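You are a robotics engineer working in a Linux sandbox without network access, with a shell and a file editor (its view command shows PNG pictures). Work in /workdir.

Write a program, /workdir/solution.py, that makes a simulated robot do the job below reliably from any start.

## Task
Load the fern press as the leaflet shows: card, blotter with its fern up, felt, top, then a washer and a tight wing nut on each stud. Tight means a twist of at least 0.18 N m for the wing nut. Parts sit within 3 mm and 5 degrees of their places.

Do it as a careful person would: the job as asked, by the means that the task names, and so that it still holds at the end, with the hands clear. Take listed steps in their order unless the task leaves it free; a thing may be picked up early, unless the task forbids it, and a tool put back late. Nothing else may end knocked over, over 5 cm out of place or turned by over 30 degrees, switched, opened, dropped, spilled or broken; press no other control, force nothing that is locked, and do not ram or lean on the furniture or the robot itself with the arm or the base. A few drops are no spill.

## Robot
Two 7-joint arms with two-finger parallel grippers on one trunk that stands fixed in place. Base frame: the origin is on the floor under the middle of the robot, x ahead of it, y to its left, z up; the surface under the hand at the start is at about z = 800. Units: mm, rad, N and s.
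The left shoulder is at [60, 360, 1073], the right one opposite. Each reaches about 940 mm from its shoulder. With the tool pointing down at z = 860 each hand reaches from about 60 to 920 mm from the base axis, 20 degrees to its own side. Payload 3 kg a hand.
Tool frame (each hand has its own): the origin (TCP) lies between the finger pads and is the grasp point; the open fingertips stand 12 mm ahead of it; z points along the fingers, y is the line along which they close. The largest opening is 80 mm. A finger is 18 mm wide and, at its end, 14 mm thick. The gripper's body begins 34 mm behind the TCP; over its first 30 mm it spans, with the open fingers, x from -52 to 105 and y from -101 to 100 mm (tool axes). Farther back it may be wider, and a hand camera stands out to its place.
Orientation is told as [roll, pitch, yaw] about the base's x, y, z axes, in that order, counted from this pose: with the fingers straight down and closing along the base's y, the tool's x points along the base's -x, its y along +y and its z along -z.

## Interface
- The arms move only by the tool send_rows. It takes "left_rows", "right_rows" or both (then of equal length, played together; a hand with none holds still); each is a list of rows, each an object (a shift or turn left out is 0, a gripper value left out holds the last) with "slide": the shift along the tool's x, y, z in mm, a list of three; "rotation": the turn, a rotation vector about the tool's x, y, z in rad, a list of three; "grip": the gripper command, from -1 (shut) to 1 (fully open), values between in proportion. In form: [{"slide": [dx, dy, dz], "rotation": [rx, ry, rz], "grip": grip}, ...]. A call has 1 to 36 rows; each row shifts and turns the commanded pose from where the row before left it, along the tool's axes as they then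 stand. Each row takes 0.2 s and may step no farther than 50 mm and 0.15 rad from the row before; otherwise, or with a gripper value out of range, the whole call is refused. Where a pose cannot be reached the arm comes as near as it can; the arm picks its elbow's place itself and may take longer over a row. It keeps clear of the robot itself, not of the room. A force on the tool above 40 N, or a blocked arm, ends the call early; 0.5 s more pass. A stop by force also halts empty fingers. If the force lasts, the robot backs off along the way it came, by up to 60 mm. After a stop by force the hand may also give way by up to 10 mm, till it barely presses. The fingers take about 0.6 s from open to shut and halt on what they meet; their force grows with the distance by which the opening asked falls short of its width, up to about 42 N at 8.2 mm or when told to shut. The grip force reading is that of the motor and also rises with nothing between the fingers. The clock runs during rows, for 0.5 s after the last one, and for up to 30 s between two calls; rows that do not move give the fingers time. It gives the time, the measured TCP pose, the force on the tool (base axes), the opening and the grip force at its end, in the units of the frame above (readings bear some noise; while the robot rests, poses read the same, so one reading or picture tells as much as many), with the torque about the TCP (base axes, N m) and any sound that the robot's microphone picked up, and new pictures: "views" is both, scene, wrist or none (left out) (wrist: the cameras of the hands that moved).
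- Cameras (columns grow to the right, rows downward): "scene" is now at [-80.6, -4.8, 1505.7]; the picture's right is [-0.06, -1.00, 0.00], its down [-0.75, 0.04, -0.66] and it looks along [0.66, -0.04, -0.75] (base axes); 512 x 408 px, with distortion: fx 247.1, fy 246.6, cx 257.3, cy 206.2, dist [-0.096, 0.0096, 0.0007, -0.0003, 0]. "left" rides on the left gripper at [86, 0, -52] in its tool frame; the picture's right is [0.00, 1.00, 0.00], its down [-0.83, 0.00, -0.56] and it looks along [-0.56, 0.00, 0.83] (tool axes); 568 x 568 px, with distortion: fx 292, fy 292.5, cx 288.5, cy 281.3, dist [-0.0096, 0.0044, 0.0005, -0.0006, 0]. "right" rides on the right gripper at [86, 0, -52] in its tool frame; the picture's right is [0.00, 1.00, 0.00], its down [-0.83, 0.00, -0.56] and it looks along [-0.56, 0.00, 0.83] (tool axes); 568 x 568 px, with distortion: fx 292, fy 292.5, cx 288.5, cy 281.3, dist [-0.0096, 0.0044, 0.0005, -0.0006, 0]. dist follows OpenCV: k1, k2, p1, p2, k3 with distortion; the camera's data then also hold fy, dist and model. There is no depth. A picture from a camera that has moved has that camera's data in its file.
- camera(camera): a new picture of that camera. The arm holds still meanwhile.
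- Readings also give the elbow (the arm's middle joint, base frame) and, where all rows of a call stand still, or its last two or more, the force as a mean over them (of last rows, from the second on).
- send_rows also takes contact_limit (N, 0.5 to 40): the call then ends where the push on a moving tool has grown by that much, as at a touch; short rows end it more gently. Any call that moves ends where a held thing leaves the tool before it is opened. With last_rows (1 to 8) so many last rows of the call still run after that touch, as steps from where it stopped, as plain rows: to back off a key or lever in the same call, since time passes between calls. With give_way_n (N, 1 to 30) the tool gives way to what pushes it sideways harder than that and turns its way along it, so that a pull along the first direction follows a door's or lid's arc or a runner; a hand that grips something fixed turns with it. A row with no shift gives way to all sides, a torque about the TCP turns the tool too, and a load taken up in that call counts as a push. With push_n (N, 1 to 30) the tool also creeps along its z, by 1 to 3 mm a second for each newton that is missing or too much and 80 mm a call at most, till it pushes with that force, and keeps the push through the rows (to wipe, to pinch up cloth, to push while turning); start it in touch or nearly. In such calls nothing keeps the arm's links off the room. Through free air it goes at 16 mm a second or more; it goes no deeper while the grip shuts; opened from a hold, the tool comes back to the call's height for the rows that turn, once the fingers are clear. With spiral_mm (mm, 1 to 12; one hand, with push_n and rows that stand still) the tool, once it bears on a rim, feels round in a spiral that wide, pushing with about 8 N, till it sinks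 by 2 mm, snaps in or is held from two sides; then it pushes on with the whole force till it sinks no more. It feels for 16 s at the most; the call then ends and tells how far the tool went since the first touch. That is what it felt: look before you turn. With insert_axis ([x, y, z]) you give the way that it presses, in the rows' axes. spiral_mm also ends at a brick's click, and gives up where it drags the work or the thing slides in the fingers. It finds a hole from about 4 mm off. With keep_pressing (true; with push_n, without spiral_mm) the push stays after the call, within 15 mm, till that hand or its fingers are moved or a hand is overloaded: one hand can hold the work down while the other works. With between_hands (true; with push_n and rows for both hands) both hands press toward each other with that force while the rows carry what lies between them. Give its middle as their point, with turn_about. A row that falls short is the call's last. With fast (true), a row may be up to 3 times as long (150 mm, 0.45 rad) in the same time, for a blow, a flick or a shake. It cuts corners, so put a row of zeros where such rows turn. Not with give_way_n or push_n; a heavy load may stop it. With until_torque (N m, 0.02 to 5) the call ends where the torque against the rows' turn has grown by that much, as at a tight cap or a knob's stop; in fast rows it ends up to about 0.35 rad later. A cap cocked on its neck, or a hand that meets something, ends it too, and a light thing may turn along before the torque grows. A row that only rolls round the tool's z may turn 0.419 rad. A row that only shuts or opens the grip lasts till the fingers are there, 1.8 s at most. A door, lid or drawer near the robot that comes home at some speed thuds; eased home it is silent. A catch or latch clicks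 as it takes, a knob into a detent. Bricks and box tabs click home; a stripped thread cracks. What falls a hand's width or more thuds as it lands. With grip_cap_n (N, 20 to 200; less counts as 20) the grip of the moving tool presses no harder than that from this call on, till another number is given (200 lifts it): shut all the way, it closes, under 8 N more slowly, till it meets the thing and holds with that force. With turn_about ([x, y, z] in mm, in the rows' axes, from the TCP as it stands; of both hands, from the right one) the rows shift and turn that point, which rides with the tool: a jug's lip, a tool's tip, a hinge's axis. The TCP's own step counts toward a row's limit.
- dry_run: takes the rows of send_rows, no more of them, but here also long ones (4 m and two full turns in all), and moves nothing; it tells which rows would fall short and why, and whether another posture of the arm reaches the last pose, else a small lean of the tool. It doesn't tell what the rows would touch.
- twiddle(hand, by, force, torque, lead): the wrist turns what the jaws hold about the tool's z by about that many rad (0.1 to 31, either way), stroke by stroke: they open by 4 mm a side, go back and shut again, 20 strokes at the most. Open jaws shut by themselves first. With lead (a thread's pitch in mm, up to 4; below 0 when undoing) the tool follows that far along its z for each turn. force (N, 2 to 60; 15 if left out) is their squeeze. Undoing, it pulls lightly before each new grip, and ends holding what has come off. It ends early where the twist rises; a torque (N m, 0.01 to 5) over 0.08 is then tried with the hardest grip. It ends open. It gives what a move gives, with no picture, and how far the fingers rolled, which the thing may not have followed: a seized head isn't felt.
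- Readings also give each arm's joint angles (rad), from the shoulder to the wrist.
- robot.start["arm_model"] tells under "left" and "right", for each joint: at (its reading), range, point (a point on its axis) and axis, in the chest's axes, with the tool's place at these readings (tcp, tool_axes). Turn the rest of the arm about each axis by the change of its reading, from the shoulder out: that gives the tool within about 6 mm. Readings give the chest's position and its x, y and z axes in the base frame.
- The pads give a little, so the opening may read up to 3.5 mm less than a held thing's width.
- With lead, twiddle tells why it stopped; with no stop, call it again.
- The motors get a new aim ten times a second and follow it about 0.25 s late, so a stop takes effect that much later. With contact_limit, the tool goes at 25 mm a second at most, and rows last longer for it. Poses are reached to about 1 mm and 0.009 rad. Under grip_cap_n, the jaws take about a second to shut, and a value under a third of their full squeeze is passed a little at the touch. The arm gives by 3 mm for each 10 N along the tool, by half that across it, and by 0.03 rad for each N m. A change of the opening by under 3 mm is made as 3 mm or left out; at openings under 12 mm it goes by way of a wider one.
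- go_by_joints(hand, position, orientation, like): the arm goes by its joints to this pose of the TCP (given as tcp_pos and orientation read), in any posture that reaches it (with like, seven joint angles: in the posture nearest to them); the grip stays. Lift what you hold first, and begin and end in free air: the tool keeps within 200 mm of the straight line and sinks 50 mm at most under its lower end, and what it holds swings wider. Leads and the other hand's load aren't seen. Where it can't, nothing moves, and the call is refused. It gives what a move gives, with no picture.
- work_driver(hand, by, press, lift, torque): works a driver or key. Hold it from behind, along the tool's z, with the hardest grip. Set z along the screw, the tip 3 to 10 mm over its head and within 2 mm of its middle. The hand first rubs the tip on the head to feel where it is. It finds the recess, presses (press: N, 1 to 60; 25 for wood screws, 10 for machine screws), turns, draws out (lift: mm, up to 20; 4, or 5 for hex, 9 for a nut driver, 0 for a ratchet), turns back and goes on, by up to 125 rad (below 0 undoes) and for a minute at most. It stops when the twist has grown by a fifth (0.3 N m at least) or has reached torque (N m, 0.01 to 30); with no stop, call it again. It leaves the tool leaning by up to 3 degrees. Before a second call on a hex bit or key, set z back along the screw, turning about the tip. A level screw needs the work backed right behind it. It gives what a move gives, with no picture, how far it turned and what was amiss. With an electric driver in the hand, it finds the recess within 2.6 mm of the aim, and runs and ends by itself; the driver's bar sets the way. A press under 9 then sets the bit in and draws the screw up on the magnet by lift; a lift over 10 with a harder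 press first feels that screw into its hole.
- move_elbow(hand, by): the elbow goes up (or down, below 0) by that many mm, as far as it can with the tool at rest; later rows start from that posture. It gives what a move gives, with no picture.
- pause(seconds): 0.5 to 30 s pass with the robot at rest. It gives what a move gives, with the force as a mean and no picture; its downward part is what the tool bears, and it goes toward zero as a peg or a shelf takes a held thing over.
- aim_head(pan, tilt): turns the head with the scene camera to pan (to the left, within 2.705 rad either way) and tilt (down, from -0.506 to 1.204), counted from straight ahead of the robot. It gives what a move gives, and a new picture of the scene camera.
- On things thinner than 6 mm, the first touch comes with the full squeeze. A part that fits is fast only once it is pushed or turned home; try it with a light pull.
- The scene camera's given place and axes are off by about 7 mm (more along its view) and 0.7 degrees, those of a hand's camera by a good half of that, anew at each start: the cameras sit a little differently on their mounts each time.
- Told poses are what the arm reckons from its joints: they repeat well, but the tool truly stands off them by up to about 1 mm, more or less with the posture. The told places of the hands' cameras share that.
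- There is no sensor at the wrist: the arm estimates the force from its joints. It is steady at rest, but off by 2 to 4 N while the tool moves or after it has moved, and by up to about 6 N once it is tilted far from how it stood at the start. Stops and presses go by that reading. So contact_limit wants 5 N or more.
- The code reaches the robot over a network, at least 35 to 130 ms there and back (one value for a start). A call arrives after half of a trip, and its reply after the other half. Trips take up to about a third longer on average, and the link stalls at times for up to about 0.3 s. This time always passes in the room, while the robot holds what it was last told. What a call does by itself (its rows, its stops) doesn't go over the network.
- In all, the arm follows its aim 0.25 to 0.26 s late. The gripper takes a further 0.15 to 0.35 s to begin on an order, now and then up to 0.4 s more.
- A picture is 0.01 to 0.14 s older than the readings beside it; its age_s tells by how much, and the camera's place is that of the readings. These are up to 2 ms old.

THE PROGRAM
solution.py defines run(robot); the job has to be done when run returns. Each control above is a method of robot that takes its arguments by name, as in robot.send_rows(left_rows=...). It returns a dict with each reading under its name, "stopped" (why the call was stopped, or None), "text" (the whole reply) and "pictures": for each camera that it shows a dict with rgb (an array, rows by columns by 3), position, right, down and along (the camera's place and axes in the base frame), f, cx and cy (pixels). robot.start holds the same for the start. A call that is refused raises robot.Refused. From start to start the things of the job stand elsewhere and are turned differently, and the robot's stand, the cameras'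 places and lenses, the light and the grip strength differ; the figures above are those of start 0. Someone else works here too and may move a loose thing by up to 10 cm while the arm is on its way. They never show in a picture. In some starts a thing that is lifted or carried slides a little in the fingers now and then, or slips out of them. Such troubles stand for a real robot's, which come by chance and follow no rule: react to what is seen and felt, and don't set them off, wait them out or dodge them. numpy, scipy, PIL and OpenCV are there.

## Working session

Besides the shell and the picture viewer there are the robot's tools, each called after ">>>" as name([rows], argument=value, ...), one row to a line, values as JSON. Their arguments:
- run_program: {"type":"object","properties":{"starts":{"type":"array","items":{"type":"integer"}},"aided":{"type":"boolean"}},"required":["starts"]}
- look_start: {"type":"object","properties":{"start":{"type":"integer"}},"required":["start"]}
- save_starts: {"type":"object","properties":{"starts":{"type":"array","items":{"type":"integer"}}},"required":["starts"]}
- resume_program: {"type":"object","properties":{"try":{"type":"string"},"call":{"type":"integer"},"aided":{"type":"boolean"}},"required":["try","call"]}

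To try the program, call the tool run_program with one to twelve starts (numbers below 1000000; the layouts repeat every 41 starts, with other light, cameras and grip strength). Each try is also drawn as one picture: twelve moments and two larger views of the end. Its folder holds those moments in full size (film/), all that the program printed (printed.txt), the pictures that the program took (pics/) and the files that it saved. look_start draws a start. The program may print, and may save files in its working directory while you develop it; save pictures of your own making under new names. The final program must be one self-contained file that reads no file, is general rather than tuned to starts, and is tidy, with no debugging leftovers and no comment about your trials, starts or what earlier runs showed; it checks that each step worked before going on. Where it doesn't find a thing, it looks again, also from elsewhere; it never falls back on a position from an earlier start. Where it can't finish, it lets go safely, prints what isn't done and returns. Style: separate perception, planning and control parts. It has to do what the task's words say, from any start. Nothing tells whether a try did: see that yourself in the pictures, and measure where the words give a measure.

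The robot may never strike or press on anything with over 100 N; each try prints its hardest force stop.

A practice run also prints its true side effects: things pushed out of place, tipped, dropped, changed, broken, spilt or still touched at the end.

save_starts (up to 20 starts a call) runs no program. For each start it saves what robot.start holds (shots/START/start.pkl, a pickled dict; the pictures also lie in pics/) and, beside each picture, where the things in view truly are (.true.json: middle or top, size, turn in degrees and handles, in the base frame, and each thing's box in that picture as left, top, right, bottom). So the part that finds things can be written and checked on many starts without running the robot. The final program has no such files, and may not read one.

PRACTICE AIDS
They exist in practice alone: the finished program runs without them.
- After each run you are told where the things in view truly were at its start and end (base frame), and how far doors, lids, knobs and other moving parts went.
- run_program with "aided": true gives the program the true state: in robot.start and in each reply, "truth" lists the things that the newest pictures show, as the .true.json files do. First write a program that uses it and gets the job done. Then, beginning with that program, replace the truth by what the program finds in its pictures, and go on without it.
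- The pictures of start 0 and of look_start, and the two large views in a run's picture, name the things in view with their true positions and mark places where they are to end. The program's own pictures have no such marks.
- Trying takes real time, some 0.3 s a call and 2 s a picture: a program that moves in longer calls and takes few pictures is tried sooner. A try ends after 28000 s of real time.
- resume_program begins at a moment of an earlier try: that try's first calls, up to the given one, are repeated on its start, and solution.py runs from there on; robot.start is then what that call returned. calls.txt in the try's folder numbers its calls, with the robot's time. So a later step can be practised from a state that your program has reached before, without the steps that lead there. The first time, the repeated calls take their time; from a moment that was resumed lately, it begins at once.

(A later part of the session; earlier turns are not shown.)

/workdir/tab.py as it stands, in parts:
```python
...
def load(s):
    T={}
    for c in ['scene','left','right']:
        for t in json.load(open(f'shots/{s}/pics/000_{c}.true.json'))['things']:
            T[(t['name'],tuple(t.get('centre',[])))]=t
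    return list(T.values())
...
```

>>> run_program(starts=[1200,1201,1202,1203,1204,1205,1206,1207,1208,1209,1210,1211])

```text
start 1200: the program ran to its end; ended at 1591 s after 943 calls; force stops 0; side effects: none; picture: runs/035_start1200/film.png
truly, at the start (base frame, mm): brown backing card middle [695.0, -265.0, 879.0], turned -90.0 degrees; fern blotter middle [585.0, -265.0, 879.0], turned -90.0 degrees; blue felt pad middle [640.0, -265.0, 879.0], turned -90.0 degrees; press top middle [630.0, 165.0, 839.0], turned -90.0 degrees; washer middle [480.0, 25.0, 818.0], turned -90.0 degrees; washer middle [480.0, -25.0, 818.0], turned -90.0 degrees; washer middle [480.0, -75.0, 818.0], turned -90.0 degrees; washer middle [480.0, -125.0, 818.0], turned -90.0 degrees; wing nut middle [534.0, 57.0, 816.0], turned -3.0 degrees; wing nut middle [437.0, -7.0, 816.0], turned 174.0 degrees; wing nut middle [443.0, -244.0, 816.0], turned 31.0 degrees; wing nut middle [539.0, -301.0, 816.0], turned -163.0 degrees; press base middle [625.0, -50.0, 838.0], turned -90.0 degrees; fern press board middle [580.0, -50.0, 814.0], turned -90.0 degrees; fern press leaflet middle [879.0, 149.0, 933.0], turned -92.0 degrees
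truly, at the end (base frame, mm): brown backing card middle [626.0, -50.0, 828.0], turned -90.0 degrees; blue felt pad middle [626.0, -52.0, 836.0], turned -90.0 degrees; press top middle [625.0, -50.0, 855.0], turned -90.0 degrees; washer middle [686.0, 10.0, 852.0], turned -22.0 degrees; washer middle [565.0, 10.0, 852.0], turned -92.0 degrees; washer middle [565.0, -110.0, 852.0], turned 94.0 degrees; washer middle [685.0, -110.0, 852.0], turned 15.0 degrees; wing nut middle [686.0, 10.0, 862.0], turned 112.0 degrees; wing nut middle [566.0, 9.0, 862.0], turned 14.0 degrees; wing nut middle [686.0, -110.0, 862.0], turned 20.0 degrees; wing nut middle [566.0, -111.0, 862.0], turned 131.0 degrees; unstapled canvas middle [520.0, 750.0, 810.0], turned 90.0 degrees; tube tray middle [460.0, -850.0, 815.0], turned 90.0 degrees
truly, parts that move: top plan chest drawer slides from 0 (shut) to 613 (open) mm: 0 at the start, 0 to 0 on the way, 0 at the end
The press is loaded and its nuts are tight.

start 1201: the program ran to its end; ended at 1817 s after 1101 calls; force stops 0; side effects: none; picture: runs/035_start1201/film.png
truly, at the start (base frame, mm): brown backing card middle [695.0, -215.0, 879.0], turned -90.0 degrees; fern blotter middle [585.0, -215.0, 879.0], turned -90.0 degrees; blue felt pad middle [640.0, -215.0, 879.0], turned -90.0 degrees; press top middle [630.0, 215.0, 839.0], turned -90.0 degrees; washer middle [480.0, 75.0, 818.0], turned -90.0 degrees; washer middle [480.0, 25.0, 818.0], turned -90.0 degrees; washer middle [480.0, -25.0, 818.0], turned -90.0 degrees; washer middle [480.0, -75.0, 818.0], turned -90.0 degrees; wing nut middle [435.0, 95.0, 816.0], turned 112.0 degrees; wing nut middle [422.0, 30.0, 810.0], turned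 -128.0 degrees; wing nut middle [435.0, -237.0, 816.0], turned 68.0 degrees; fern press leaflet middle [846.0, 204.0, 933.0], turned -89.0 degrees; press base middle [625.0, 0.0, 838.0], turned -90.0 degrees; fern press board middle [580.0, 0.0, 814.0], turned -90.0 degrees
truly, at the end (base frame, mm): brown backing card middle [626.0, 0.0, 828.0], turned -90.0 degrees; fern blotter middle [626.0, 0.0, 832.0], turned -90.0 degrees; blue felt pad middle [626.0, 0.0, 836.0], turned -89.0 degrees; press top middle [626.0, 0.0, 855.0], turned -90.0 degrees; washer middle [686.0, 60.0, 852.0], turned -24.0 degrees; washer middle [565.0, 60.0, 852.0], turned -89.0 degrees; washer middle [566.0, -60.0, 852.0], turned 91.0 degrees; washer middle [686.0, -60.0, 852.0], turned 20.0 degrees; wing nut middle [686.0, 60.0, 863.0], turned 8.0 degrees; wing nut middle [566.0, 59.0, 863.0], turned -161.0 degrees; wing nut middle [567.0, -61.0, 862.0], turned 77.0 degrees; wing nut middle [687.0, -60.0, 863.0], turned 33.0 degrees; tube tray middle [460.0, -800.0, 815.0], turned 90.0 degrees; unstapled canvas middle [520.0, 800.0, 810.0], turned 90.0 degrees
truly, parts that move: top plan chest drawer slides from 0 (shut) to 613 (open) mm: 0 at the start, 0 to 0 on the way, 0 at the end
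Setback while trying to put all nuts on: stopped in row 4 (left hand): the held thing left the tool; the commanded pose is now the measured one
Setback while trying to put all nuts on: stopped in row 29 (right hand): the held thing left the tool; the commanded pose is now the measured one
Setback while trying to put all nuts on: stopped in row 3 (right hand): the held thing left the tool; the commanded pose is now the measured one
The press is loaded and its nuts are tight.

start 1202: the program ran to its end; ended at 1742 s after 1011 calls; force stops 0; side effects: none; picture: runs/035_start1202/film.png
truly, at the start (base frame, mm): brown backing card middle [695.0, -265.0, 879.0], turned -90.0 degrees; fern blotter middle [585.0, -265.0, 879.0], turned -90.0 degrees; blue felt pad middle [640.0, -265.0, 879.0], turned -90.0 degrees; press top middle [630.0, 165.0, 839.0], turned -90.0 degrees; washer middle [480.0, 25.0, 818.0], turned -90.0 degrees; washer middle [480.0, -75.0, 818.0], turned -90.0 degrees; washer middle [480.0, -125.0, 818.0], turned -90.0 degrees; wing nut middle [563.0, 53.0, 816.0], turned 163.0 degrees; wing nut middle [440.0, -31.0, 816.0], turned -34.0 degrees; wing nut middle [446.0, -302.0, 816.0], turned -44.0 degrees; wing nut middle [529.0, -278.0, 816.0], turned -158.0 degrees; fern press leaflet middle [886.0, 145.0, 933.0], turned -88.0 degrees; press base middle [625.0, -50.0, 838.0], turned -90.0 degrees; fern press board middle [580.0, -50.0, 814.0], turned -90.0 degrees
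truly, at the end (base frame, mm): press top middle [624.0, -50.0, 855.0], turned -92.0 degrees; washer middle [685.0, 9.0, 852.0], turned -23.0 degrees; washer middle [565.0, 11.0, 852.0], turned -89.0 degrees; washer middle [563.0, -109.0, 852.0], turned 89.0 degrees; washer middle [682.0, -111.0, 852.0], turned 23.0 degrees; wing nut middle [685.0, 9.0, 862.0], turned 122.0 degrees; wing nut middle [565.0, 11.0, 862.0], turned 19.0 degrees; wing nut middle [563.0, -109.0, 862.0], turned 102.0 degrees; wing nut middle [683.0, -111.0, 862.0], turned -9.0 degrees; unstapled canvas middle [520.0, 750.0, 810.0], turned 90.0 degrees; tube tray middle [460.0, -850.0, 815.0], turned 90.0 degrees
truly, parts that move: top plan chest drawer slides from 0 (shut) to 613 (open) mm: 0 at the start, 0 to 0 on the way, 0 at the end
Setback while trying to put all nuts on: the fingers missed
The press is loaded and its nuts are tight.

start 1203: the program ran to its end; ended at 1863 s after 1135 calls; force stops 0; side effects: none; picture: runs/035_start1203/film.png
truly, at the start (base frame, mm): brown backing card middle [645.0, -165.0, 879.0], turned -90.0 degrees; fern blotter middle [535.0, -165.0, 879.0], turned -90.0 degrees; blue felt pad middle [590.0, -165.0, 879.0], turned -90.0 degrees; press top middle [580.0, 265.0, 839.0], turned -90.0 degrees; washer middle [430.0, 125.0, 818.0], turned -90.0 degrees; washer middle [430.0, 75.0, 818.0], turned -90.0 degrees; washer middle [430.0, 25.0, 818.0], turned -90.0 degrees; washer middle [430.0, -25.0, 818.0], turned -90.0 degrees; wing nut middle [440.0, 163.0, 816.0], turned 149.0 degrees; wing nut middle [368.0, -24.0, 806.0], turned -113.0 degrees; wing nut middle [478.0, -118.0, 816.0], turned -60.0 degrees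; wing nut middle [381.0, -136.0, 816.0], turned 172.0 degrees; press base middle [575.0, 50.0, 838.0], turned -90.0 degrees; fern press board middle [530.0, 50.0, 814.0], turned -90.0 degrees; fern press leaflet middle [826.0, 255.0, 933.0], turned -90.0 degrees
truly, at the end (base frame, mm): fern blotter middle [574.0, 50.0, 832.0], turned -90.0 degrees; press top middle [575.0, 49.0, 855.0], turned -90.0 degrees; washer middle [634.0, 109.0, 852.0], turned -15.0 degrees; washer middle [514.0, 109.0, 852.0], turned -93.0 degrees; washer middle [515.0, -12.0, 852.0], turned 88.0 degrees; washer middle [635.0, -11.0, 852.0], turned 26.0 degrees; wing nut middle [634.0, 109.0, 862.0], turned 56.0 degrees; wing nut middle [515.0, -12.0, 862.0], turned 75.0 degrees; wing nut middle [635.0, -11.0, 862.0], turned -77.0 degrees; wing nut middle [514.0, 108.0, 862.0], turned -180.0 degrees; tube tray middle [410.0, -750.0, 815.0], turned 90.0 degrees; unstapled canvas middle [470.0, 850.0, 810.0], turned 90.0 degrees
truly, parts that move: top plan chest drawer slides from 0 (shut) to 613 (open) mm: 0 at the start, 0 to 0 on the way, 0 at the end
Setback while trying to put all nuts on: stopped in row 4 (right hand): the held thing left the tool; the commanded pose is now the measured one
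Setback while trying to put all nuts on: stopped in row 8 (right hand): the held thing left the tool; the commanded pose is now the measured one
The press is loaded and its nuts are tight.

start 1204: the program ran to its end; ended at 1801 s after 1065 calls; force stops 0; side effects: none; picture: runs/035_start1204/film.png
truly, at the start (base frame, mm): brown backing card middle [695.0, -215.0, 879.0], turned -90.0 degrees; fern blotter middle [585.0, -215.0, 879.0], turned -90.0 degrees; blue felt pad middle [640.0, -215.0, 879.0], turned -90.0 degrees; press top middle [630.0, 215.0, 839.0], turned -90.0 degrees; washer middle [480.0, 75.0, 818.0], turned -90.0 degrees; washer middle [480.0, 25.0, 818.0], turned -90.0 degrees; washer middle [480.0, -25.0, 818.0], turned -90.0 degrees; washer middle [480.0, -75.0, 818.0], turned -90.0 degrees; wing nut middle [480.0, 260.0, 818.0], turned -120.0 degrees; wing nut middle [443.0, -31.0, 816.0], turned -64.0 degrees; wing nut middle [736.0, -169.0, 807.0], turned -69.0 degrees; wing nut middle [739.0, -238.0, 807.0], turned -10.0 degrees; fern press leaflet middle [861.0, 200.0, 933.0], turned -90.0 degrees; fern press board middle [580.0, 0.0, 814.0], turned -90.0 degrees; press base middle [625.0, 0.0, 838.0], turned -90.0 degrees
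truly, at the end (base frame, mm): brown backing card middle [626.0, 0.0, 828.0], turned -90.0 degrees; fern blotter middle [626.0, -1.0, 832.0], turned -90.0 degrees; blue felt pad middle [626.0, -1.0, 836.0], turned -90.0 degrees; press top middle [625.0, 0.0, 855.0], turned -90.0 degrees; washer middle [685.0, 59.0, 852.0], turned -20.0 degrees; washer middle [565.0, 59.0, 852.0], turned -92.0 degrees; washer middle [566.0, -61.0, 852.0], turned 89.0 degrees; washer middle [686.0, -60.0, 852.0], turned 15.0 degrees; wing nut middle [686.0, 59.0, 862.0], turned 118.0 degrees; wing nut middle [686.0, -61.0, 862.0], turned -28.0 degrees; wing nut middle [566.0, -61.0, 862.0], turned -90.0 degrees; wing nut middle [566.0, 59.0, 862.0], turned -164.0 degrees; tube tray middle [460.0, -800.0, 815.0], turned 90.0 degrees; unstapled canvas middle [520.0, 800.0, 810.0], turned 90.0 degrees
truly, parts that move: top plan chest drawer slides from 0 (shut) to 613 (open) mm: 0 at the start, 0 to 0 on the way, 0 at the end
Setback while trying to put all nuts on: the fingers missed
Setback while trying to put all nuts on: stopped in row 1 (right hand): the held thing left the tool; the commanded pose is now the measured one
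Setback while trying to put all nuts on: stopped in row 2 (right hand): the held thing left the tool; the commanded pose is now the measured one
The press is loaded and its nuts are tight.

start 1205: the program ran to its end; ended at 1743 s after 1026 calls; force stops 0; side effects: none; picture: runs/035_start1205/film.png
truly, at the start (base frame, mm): brown backing card middle [645.0, -165.0, 879.0], turned -90.0 degrees; fern blotter middle [535.0, -165.0, 879.0], turned -90.0 degrees; blue felt pad middle [590.0, -165.0, 879.0], turned -90.0 degrees; press top middle [580.0, 265.0, 839.0], turned -90.0 degrees; washer middle [430.0, 125.0, 818.0], turned -90.0 degrees; washer middle [430.0, 75.0, 818.0], turned -90.0 degrees; washer middle [430.0, 25.0, 818.0], turned -90.0 degrees; washer middle [430.0, -25.0, 818.0], turned -90.0 degrees; wing nut middle [386.0, 41.0, 816.0], turned -87.0 degrees; wing nut middle [583.0, 154.0, 816.0], turned -140.0 degrees; wing nut middle [372.0, -272.0, 807.0], turned 48.0 degrees; wing nut middle [492.0, -110.0, 816.0], turned 107.0 degrees; fern press leaflet middle [840.0, 245.0, 933.0], turned -92.0 degrees; press base middle [575.0, 50.0, 838.0], turned -90.0 degrees; fern press board middle [530.0, 50.0, 814.0], turned -90.0 degrees
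truly, at the end (base frame, mm): brown backing card middle [577.0, 49.0, 828.0], turned -89.0 degrees; press top middle [576.0, 50.0, 855.0], turned -90.0 degrees; washer middle [636.0, 110.0, 852.0], turned -15.0 degrees; washer middle [517.0, 109.0, 852.0], turned -89.0 degrees; washer middle [518.0, -11.0, 852.0], turned 90.0 degrees; washer middle [637.0, -10.0, 852.0], turned 14.0 degrees; wing nut middle [517.0, -11.0, 863.0], turned -170.0 degrees; wing nut middle [637.0, 110.0, 863.0], turned -30.0 degrees; wing nut middle [517.0, 109.0, 863.0], turned 71.0 degrees; wing nut middle [637.0, -10.0, 863.0], turned -128.0 degrees; tube tray middle [410.0, -750.0, 815.0], turned 90.0 degrees; unstapled canvas middle [470.0, 850.0, 810.0], turned 90.0 degrees
truly, parts that move: top plan chest drawer slides from 0 (shut) to 613 (open) mm: 0 at the start, 0 to 0 on the way, 0 at the end
Setback while trying to put all nuts on: the fingers missed
Setback while trying to put all nuts on: stopped in row 4 (right hand): the held thing left the tool; the commanded pose is now the measured one
The press is loaded and its nuts are tight.

start 1206: the program ran to its end; ended at 1802 s after 1031 calls; force stops 0; side effects: none; picture: runs/035_start1206/film.png
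truly, at the start (base frame, mm): brown backing card middle [695.0, -165.0, 879.0], turned -90.0 degrees; fern blotter middle [585.0, -165.0, 879.0], turned -90.0 degrees; blue felt pad middle [640.0, -165.0, 879.0], turned -90.0 degrees; press top middle [630.0, 265.0, 839.0], turned -90.0 degrees; washer middle [480.0, 125.0, 818.0], turned -90.0 degrees; wing nut middle [480.0, 310.0, 818.0], turned -120.0 degrees; wing nut middle [461.0, 182.0, 816.0], turned 9.0 degrees; wing nut middle [511.0, -140.0, 816.0], turned -26.0 degrees; wing nut middle [462.0, -154.0, 816.0], turned 80.0 degrees; press base middle [625.0, 50.0, 838.0], turned -90.0 degrees; fern press board middle [580.0, 50.0, 814.0], turned -90.0 degrees; paint dish middle [1000.0, -150.0, 811.0], turned 90.0 degrees; dish of linseed oil middle [990.0, -30.0, 811.0], turned 90.0 degrees; paint dish middle [1010.0, -245.0, 811.0], turned 90.0 degrees; fern press leaflet middle [909.0, 254.0, 933.0], turned -88.0 degrees; paint dish middle [1000.0, -340.0, 811.0], turned 90.0 degrees
truly, at the end (base frame, mm): brown backing card middle [625.0, 50.0, 828.0], turned -90.0 degrees; fern blotter middle [625.0, 50.0, 832.0], turned -90.0 degrees; blue felt pad middle [624.0, 48.0, 836.0], turned -90.0 degrees; press top middle [625.0, 49.0, 855.0], turned -90.0 degrees; washer middle [684.0, 109.0, 852.0], turned -17.0 degrees; washer middle [564.0, 108.0, 852.0], turned -86.0 degrees; washer middle [565.0, -11.0, 852.0], turned 95.0 degrees; washer middle [685.0, -11.0, 852.0], turned 16.0 degrees; wing nut middle [565.0, 109.0, 862.0], turned -11.0 degrees; wing nut middle [685.0, 109.0, 862.0], turned 167.0 degrees; wing nut middle [685.0, -11.0, 862.0], turned -1.0 degrees; wing nut middle [565.0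, -11.0, 862.0], turned -141.0 degrees; tube tray middle [460.0, -750.0, 815.0], turned 90.0 degrees; unstapled canvas middle [520.0, 850.0, 810.0], turned 90.0 degrees
truly, parts that move: top plan chest drawer slides from 0 (shut) to 613 (open) mm: 0 at the start, 0 to 0 on the way, 0 at the end
Setback while trying to put all nuts on: the fingers missed
Setback while trying to put all nuts on: the nut is not where it was looked for
Setback while trying to put all nuts on: stopped in row 3 (left hand): the held thing left the tool; the commanded pose is now the measured one
The press is loaded and its nuts are tight.

start 1207: the program ran to its end; ended at 1666 s after 941 calls; force stops 0; side effects: none; picture: runs/035_start1207/film.png
truly, at the start (base frame, mm): brown backing card middle [595.0, -365.0, 879.0], turned -90.0 degrees; fern blotter middle [485.0, -365.0, 879.0], turned -90.0 degrees; blue felt pad middle [540.0, -365.0, 879.0], turned -90.0 degrees; press top middle [530.0, 65.0, 839.0], turned -90.0 degrees; washer middle [380.0, -175.0, 818.0], turned -90.0 degrees; washer middle [380.0, -225.0, 818.0], turned -90.0 degrees; wing nut middle [380.0, 110.0, 818.0], turned -120.0 degrees; wing nut middle [377.0, -29.0, 816.0], turned 129.0 degrees; wing nut middle [426.0, -365.0, 816.0], turned -3.0 degrees; wing nut middle [351.0, -355.0, 816.0], turned -166.0 degrees; fern press leaflet middle [790.0, 44.0, 933.0], turned -87.0 degrees; press base middle [525.0, -150.0, 838.0], turned -90.0 degrees; fern press board middle [480.0, -150.0, 814.0], turned -90.0 degrees
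truly, at the end (base frame, mm): brown backing card middle [525.0, -150.0, 828.0], turned -89.0 degrees; press top middle [525.0, -150.0, 855.0], turned -90.0 degrees; washer middle [584.0, -89.0, 852.0], turned -31.0 degrees; washer middle [464.0, -90.0, 852.0], turned -94.0 degrees; washer middle [465.0, -211.0, 852.0], turned 95.0 degrees; washer middle [586.0, -210.0, 852.0], turned 19.0 degrees; wing nut middle [466.0, -211.0, 863.0], turned 152.0 degrees; wing nut middle [585.0, -90.0, 862.0], turned 99.0 degrees; wing nut middle [586.0, -210.0, 863.0], turned 14.0 degrees; wing nut middle [465.0, -91.0, 862.0], turned 19.0 degrees; unstapled canvas middle [420.0, 650.0, 810.0], turned 90.0 degrees; staple gun lever middle [625.0, 678.0, 937.0], turned to -0.0 degrees (shut 0.0, open 22.0); rinsing jar middle [620.0, -770.0, 850.0], turned 90.0 degrees; staple gun middle [640.0, 680.0, 852.0], turned -170.0 degrees; tube tray middle [360.0, -950.0, 815.0], turned 90.0 degrees
truly, parts that move: staple gun lever turns from 0 (shut) to 22 (open) degrees: -0 at the start, -0 to -0 on the way, -0 at the end; top plan chest drawer slides from 0 (shut) to 613 (open) mm: 0 at the start, 0 to 0 on the way, 0 at the end
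The press is loaded and its nuts are tight.

start 1208: the program ran to its end; ended at 1643 s after 960 calls; force stops 0; side effects: none; picture: runs/035_start1208/film.png
truly, at the start (base frame, mm): brown backing card middle [695.0, -265.0, 879.0], turned -90.0 degrees; fern blotter middle [585.0, -265.0, 879.0], turned -90.0 degrees; blue felt pad middle [640.0, -265.0, 879.0], turned -90.0 degrees; press top middle [630.0, 165.0, 839.0], turned -90.0 degrees; washer middle [480.0, 25.0, 818.0], turned -90.0 degrees; washer middle [480.0, -25.0, 818.0], turned -90.0 degrees; washer middle [480.0, -75.0, 818.0], turned -90.0 degrees; washer middle [480.0, -125.0, 818.0], turned -90.0 degrees; wing nut middle [480.0, 120.0, 818.0], turned -100.0 degrees; wing nut middle [663.0, -180.0, 816.0], turned -95.0 degrees; wing nut middle [524.0, -248.0, 816.0], turned 174.0 degrees; press base middle [625.0, -50.0, 838.0], turned -90.0 degrees; fern press leaflet middle [917.0, 144.0, 933.0], turned -87.0 degrees; fern press board middle [580.0, -50.0, 814.0], turned -90.0 degrees
truly, at the end (base frame, mm): brown backing card middle [626.0, -49.0, 828.0], turned -91.0 degrees; fern blotter middle [626.0, -49.0, 832.0], turned -91.0 degrees; press top middle [626.0, -49.0, 855.0], turned -91.0 degrees; washer middle [687.0, 10.0, 852.0], turned -17.0 degrees; washer middle [566.0, 12.0, 852.0], turned -89.0 degrees; washer middle [566.0, -108.0, 852.0], turned 90.0 degrees; washer middle [685.0, -109.0, 852.0], turned 19.0 degrees; wing nut middle [567.0, 12.0, 862.0], turned 13.0 degrees; wing nut middle [687.0, 10.0, 862.0], turned 136.0 degrees; wing nut middle [686.0, -110.0, 862.0], turned -19.0 degrees; wing nut middle [566.0, -108.0, 862.0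], turned 78.0 degrees; unstapled canvas middle [520.0, 750.0, 810.0], turned 90.0 degrees; tube tray middle [460.0, -850.0, 815.0], turned 90.0 degrees
truly, parts that move: top plan chest drawer slides from 0 (shut) to 613 (open) mm: 0 at the start, 0 to 0 on the way, 0 at the end
The press is loaded and its nuts are tight.

start 1209: the program ran to its end; ended at 1870 s after 1089 calls; force stops 0; side effects: none; picture: runs/035_start1209/film.png
truly, at the start (base frame, mm): brown backing card middle [645.0, -215.0, 879.0], turned -90.0 degrees; fern blotter middle [535.0, -215.0, 879.0], turned -90.0 degrees; blue felt pad middle [590.0, -215.0, 879.0], turned -90.0 degrees; press top middle [580.0, 215.0, 839.0], turned -90.0 degrees; washer middle [430.0, 75.0, 818.0], turned -90.0 degrees; washer middle [430.0, 25.0, 818.0], turned -90.0 degrees; washer middle [430.0, -25.0, 818.0], turned -90.0 degrees; washer middle [430.0, -75.0, 818.0], turned -90.0 degrees; wing nut middle [430.0, 260.0, 818.0], turned -120.0 degrees; wing nut middle [382.0, 10.0, 816.0], turned 172.0 degrees; wing nut middle [467.0, -146.0, 816.0], turned -145.0 degrees; wing nut middle [376.0, -151.0, 809.0], turned 92.0 degrees; press base middle [575.0, 0.0, 838.0], turned -90.0 degrees; fern press board middle [530.0, 0.0, 814.0], turned -90.0 degrees; fern press leaflet middle [852.0, 205.0, 933.0], turned -90.0 degrees; paint dish middle [950.0, -200.0, 811.0], turned 90.0 degrees
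truly, at the end (base frame, mm): press top middle [575.0, 0.0, 855.0], turned -90.0 degrees; washer middle [635.0, 59.0, 852.0], turned 9.0 degrees; washer middle [515.0, 60.0, 852.0], turned 12.0 degrees; washer middle [515.0, -60.0, 852.0], turned 176.0 degrees; washer middle [635.0, -60.0, 852.0], turned 18.0 degrees; wing nut middle [515.0, 59.0, 862.0], turned 22.0 degrees; wing nut middle [635.0, 59.0, 862.0], turned 112.0 degrees; wing nut middle [635.0, -61.0, 862.0], turned -27.0 degrees; wing nut middle [515.0, -61.0, 862.0], turned 86.0 degrees; tube tray middle [410.0, -800.0, 815.0], turned 90.0 degrees; unstapled canvas middle [470.0, 800.0, 810.0], turned 90.0 degrees; staple gun lever middle [675.0, 828.0, 937.0], turned to -0.0 degrees (shut 0.0, open 22.0); rinsing jar middle [670.0, -620.0, 850.0], turned 90.0 degrees
truly, parts that move: staple gun lever turns from 0 (shut) to 22 (open) degrees: -0 at the start, -0 to -0 on the way, -0 at the end; top plan chest drawer slides from 0 (shut) to 613 (open) mm: 0 at the start, 0 to 0 on the way, 0 at the end
Setback while trying to put all washers on: the hole did not go over the stud
Setback while trying to put all washers on: stopped in row 8 (right hand): the held thing left the tool; the commanded pose is now the measured one
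The press is loaded and its nuts are tight.

start 1210: the program ran to its end; ended at 1588 s after 958 calls; force stops 0; side effects: none; picture: runs/035_start1210/film.png
truly, at the start (base frame, mm): brown backing card middle [695.0, -215.0, 879.0], turned -90.0 degrees; fern blotter middle [585.0, -215.0, 879.0], turned -90.0 degrees; blue felt pad middle [640.0, -215.0, 879.0], turned -90.0 degrees; press top middle [630.0, 215.0, 839.0], turned -90.0 degrees; washer middle [480.0, 75.0, 818.0], turned -90.0 degrees; washer middle [480.0, 25.0, 818.0], turned -90.0 degrees; washer middle [480.0, -25.0, 818.0], turned -90.0 degrees; washer middle [480.0, -75.0, 818.0], turned -90.0 degrees; wing nut middle [480.0, 260.0, 818.0], turned -120.0 degrees; wing nut middle [434.0, 133.0, 816.0], turned -67.0 degrees; press base middle [625.0, 0.0, 838.0], turned -90.0 degrees; fern press board middle [580.0, 0.0, 814.0], turned -90.0 degrees; fern press leaflet middle [894.0, 195.0, 933.0], turned -88.0 degrees
truly, at the end (base frame, mm): brown backing card middle [625.0, 2.0, 828.0], turned -90.0 degrees; fern blotter middle [625.0, 2.0, 832.0], turned -90.0 degrees; blue felt pad middle [625.0, 2.0, 836.0], turned -88.0 degrees; press top middle [626.0, 1.0, 855.0], turned -90.0 degrees; washer middle [686.0, 60.0, 852.0], turned -12.0 degrees; washer middle [565.0, 61.0, 852.0], turned 12.0 degrees; washer middle [566.0, -60.0, 852.0], turned -2.0 degrees; washer middle [685.0, -59.0, 852.0], turned 19.0 degrees; wing nut middle [565.0, 60.0, 863.0], turned 23.0 degrees; wing nut middle [685.0, 61.0, 863.0], turned 175.0 degrees; wing nut middle [566.0, -60.0, 862.0], turned -148.0 degrees; wing nut middle [686.0, -59.0, 862.0], turned -31.0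 degrees; tube tray middle [460.0, -800.0, 815.0], turned 90.0 degrees; unstapled canvas middle [520.0, 800.0, 810.0], turned 90.0 degrees
truly, parts that move: top plan chest drawer slides from 0 (shut) to 613 (open) mm: 0 at the start, 0 to 0 on the way, 0 at the end
The press is loaded and its nuts are tight.

start 1211: the program ran to its end; ended at 1704 s after 967 calls; force stops 0; side effects: none; picture: runs/035_start1211/film.png
truly, at the start (base frame, mm): brown backing card middle [595.0, -265.0, 879.0], turned -90.0 degrees; fern blotter middle [485.0, -265.0, 879.0], turned -90.0 degrees; blue felt pad middle [540.0, -265.0, 879.0], turned -90.0 degrees; press top middle [530.0, 165.0, 839.0], turned -90.0 degrees; washer middle [380.0, 25.0, 818.0], turned -90.0 degrees; washer middle [380.0, -25.0, 818.0], turned -90.0 degrees; washer middle [380.0, -75.0, 818.0], turned -90.0 degrees; washer middle [380.0, -125.0, 818.0], turned -90.0 degrees; wing nut middle [380.0, 210.0, 818.0], turned -120.0 degrees; wing nut middle [380.0, 120.0, 818.0], turned -100.0 degrees; wing nut middle [320.0, -183.0, 807.0], turned 137.0 degrees; fern press leaflet middle [822.0, 143.0, 933.0], turned -89.0 degrees; press base middle [525.0, -50.0, 838.0], turned -90.0 degrees; fern press board middle [480.0, -50.0, 814.0], turned -90.0 degrees; hair dryer switch middle [868.0, 513.0, 851.0], turned to -12.0 degrees (shut -12.0, open 12.0); hair dryer middle [883.0, 468.0, 836.0], turned -90.0 degrees
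truly, at the end (base frame, mm): brown backing card middle [527.0, -49.0, 828.0], turned -90.0 degrees; fern blotter middle [526.0, -48.0, 832.0], turned -89.0 degrees; press top middle [525.0, -49.0, 855.0], turned -90.0 degrees; washer middle [585.0, 11.0, 852.0], turned -22.0 degrees; washer middle [465.0, 10.0, 852.0], turned -90.0 degrees; washer middle [465.0, -109.0, 852.0], turned 93.0 degrees; washer middle [586.0, -109.0, 852.0], turned 23.0 degrees; wing nut middle [465.0, 11.0, 862.0], turned -18.0 degrees; wing nut middle [585.0, 12.0, 862.0], turned 112.0 degrees; wing nut middle [586.0, -108.0, 862.0], turned -161.0 degrees; wing nut middle [466.0, -109.0, 862.0], turned 105.0 degrees; unstapled canvas middle [420.0, 750.0, 810.0], turned 90.0 degrees; staple gun lever middle [625.0, 778.0, 937.0], turned to -0.0 degrees (shut 0.0, open 22.0); tube tray middle [360.0, -850.0, 815.0], turned 90.0 degrees; rinsing jar middle [620.0, -670.0, 850.0], turned 90.0 degrees
truly, parts that move: hair dryer switch turns from -12 (shut) to 12 (open) degrees: -12 at the start, -12 to -12 on the way, -12 at the end; staple gun lever turns from 0 (shut) to 22 (open) degrees: -0 at the start, -0 to -0 on the way, -0 at the end
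The press is loaded and its nuts are tight.
```

```bash
cd /workdir && ls runs/035_start1200 && ls runs/035_start1200/pics | head -40 && ls runs/035_start1200/film && sed -n 1,12p runs/035_start1200/calls.txt | cut -c1-250 && tail -30 runs/035_start1200/calls.txt | cut -c1-250
```

```text
calls.txt
film
film.png
pics
printed.txt
solution.py
000_left.json
000_left.png
000_right.json
000_right.png
000_scene.json
000_scene.png
004_scene.json
004_scene.png
006_left.json
006_left.png
009_left.json
009_left.png
011_left.json
011_left.png
013_left.json
013_left.png
018_right.json
018_right.png
020_right.json
020_right.png
023_right.json
023_right.png
025_right.json
025_right.png
031_right.json
031_right.png
033_right.json
033_right.png
036_right.json
036_right.png
038_right.json
038_right.png
040_right.json
040_right.png
048_left.json
048_left.png
049_left.json
049_left.png
052_left.json
052_left.png
00_0s.png
01_49s.png
02_101s.png
03_151s.png
04_239s.png
05_366s.png
06_570s.png
07_742s.png
08_921s.png
09_1075s.png
10_1324s.png
11_1591s.png
1 3.4 s send_rows
2 6.9 s send_rows
3 8.0 s aim_head
4 12.2 s send_rows
5 12.2 s camera
6 14.4 s send_rows
7 14.4 s camera
8 17.4 s send_rows
9 17.5 s camera
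10 19.3 s send_rows
11 19.3 s camera
12 24.3 s send_rows
914 1528.0 s send_rows
915 1528.8 s send_rows
916 1530.2 s send_rows
917 1534.9 s send_rows
918 1536.3 s send_rows
919 1539.0 s send_rows
920 1539.8 s send_rows
921 1541.5 s send_rows
922 1550.7 s send_rows
923 1551.9 s send_rows
924 1554.6 s send_rows
925 1555.4 s send_rows
926 1557.1 s send_rows
927 1559.1 s send_rows
928 1560.4 s send_rows
929 1564.5 s send_rows
930 1569.3 s go_by_joints
931 1574.0 s send_rows
932 1574.1 s camera
933 1575.4 s send_rows
934 1576.6 s send_rows
935 1578.0 s send_rows
936 1578.7 s send_rows
937 1579.5 s send_rows
938 1581.6 s send_rows
939 1582.3 s send_rows
940 1584.3 s send_rows
941 1585.6 s send_rows
942 1585.7 s camera
943 1590.5 s send_rows
```

View /workdir/runs/035_start1202/film.png

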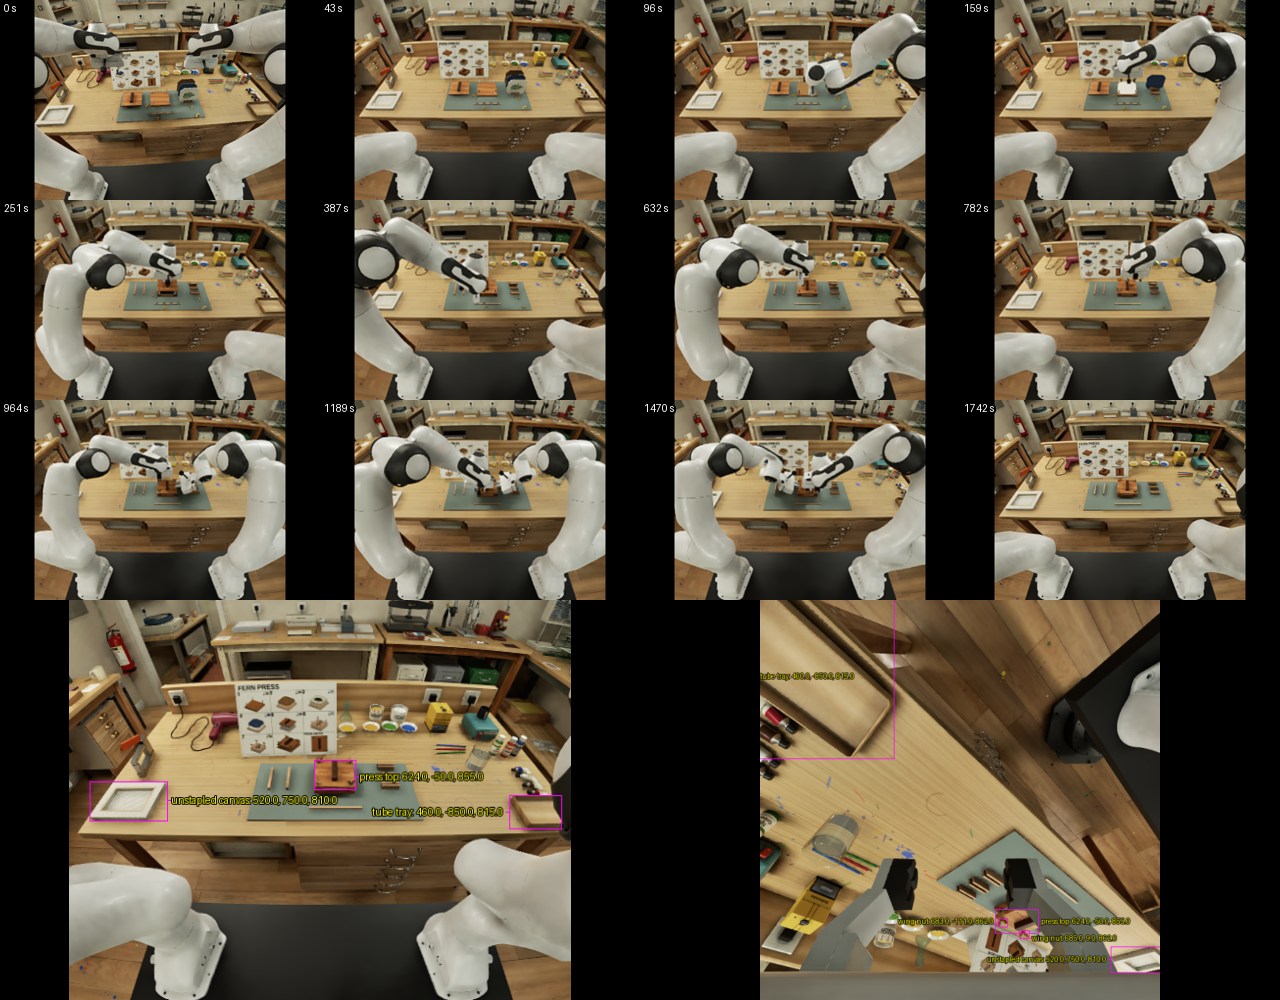

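```bash
cd /workdir && cat runs/035_start1200/pics/040_right.json; cat > dev/verify.py <<'EOF'
import sys, glob, json, os, numpy as np, cv2
def rows(run):
    fs = sorted(glob.glob(f'runs/{run}/pics/*.json'), key=lambda f: int(os.path.basename(f).split('_')[0]))
    return [(f[:-5] + '.png', json.load(open(f))) for f in fs]
def groups(run):
    r = rows(run)
    # inspections of a laid sheet: right camera, after left (watcher) pictures, till the next rack view
    out, cur, seen_left = [], None, False
    for f, j in r:
        n = int(os.path.basename(f).split('_')[0])
        if n < 41: continue
        if 'left' in f:
            if cur: out.append(cur); cur = None
            seen_left = True
        elif 'right' in f and seen_left:
            if j['along'][0] > 0.45 and j['position'][2] < 1010 and (cur is None or np.linalg.norm(np.subtract(j['position'], cur[1]['position'])) < 15):
                cur = (f, j)
            else:
                if cur: out.append(cur); cur = None
                seen_left = False
        if len(out) == 3: break
    return out + [r[-1]]
if __name__ == '__main__':
    ims = []
    for run in sys.argv[1:]:
        g = groups(run); row = []
        for f, j in g:
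            im = cv2.imread(f)[110:440, 104:474].copy()
            cv2.putText(im, run[-4:] + ' ' + os.path.basename(f), (4, 16), 0, 0.5, (0, 0, 255), 1)
            row.append(im)
        ims.append(np.hstack(row))
    cv2.imwrite('pics/' + os.environ.get('OUT', 'ver') + '.png', np.vstack(ims))
EOF
OUT=verA python3 dev/verify.py 035_start120{0,1,2,3}; OUT=verB python3 dev/verify.py 035_start120{4,5,6,7}; OUT=verC python3 dev/verify.py 035_start120{8,9} 035_start121{0,1}
```

```text
{"position": [696.5, -351.7, 1042.9], "right": [-1.0, -0.0071, 0.0024], "down": [-0.0045, 0.8256, 0.5643], "along": [-0.0059, 0.5643, -0.8256], "f": 292.0, "cx": 288.5, "cy": 281.3, "fy": 292.5, "dist": [-0.0096, 0.0044, 0.0005, -0.0006, 0], "model": "radial", "age_s": 0.036}
```

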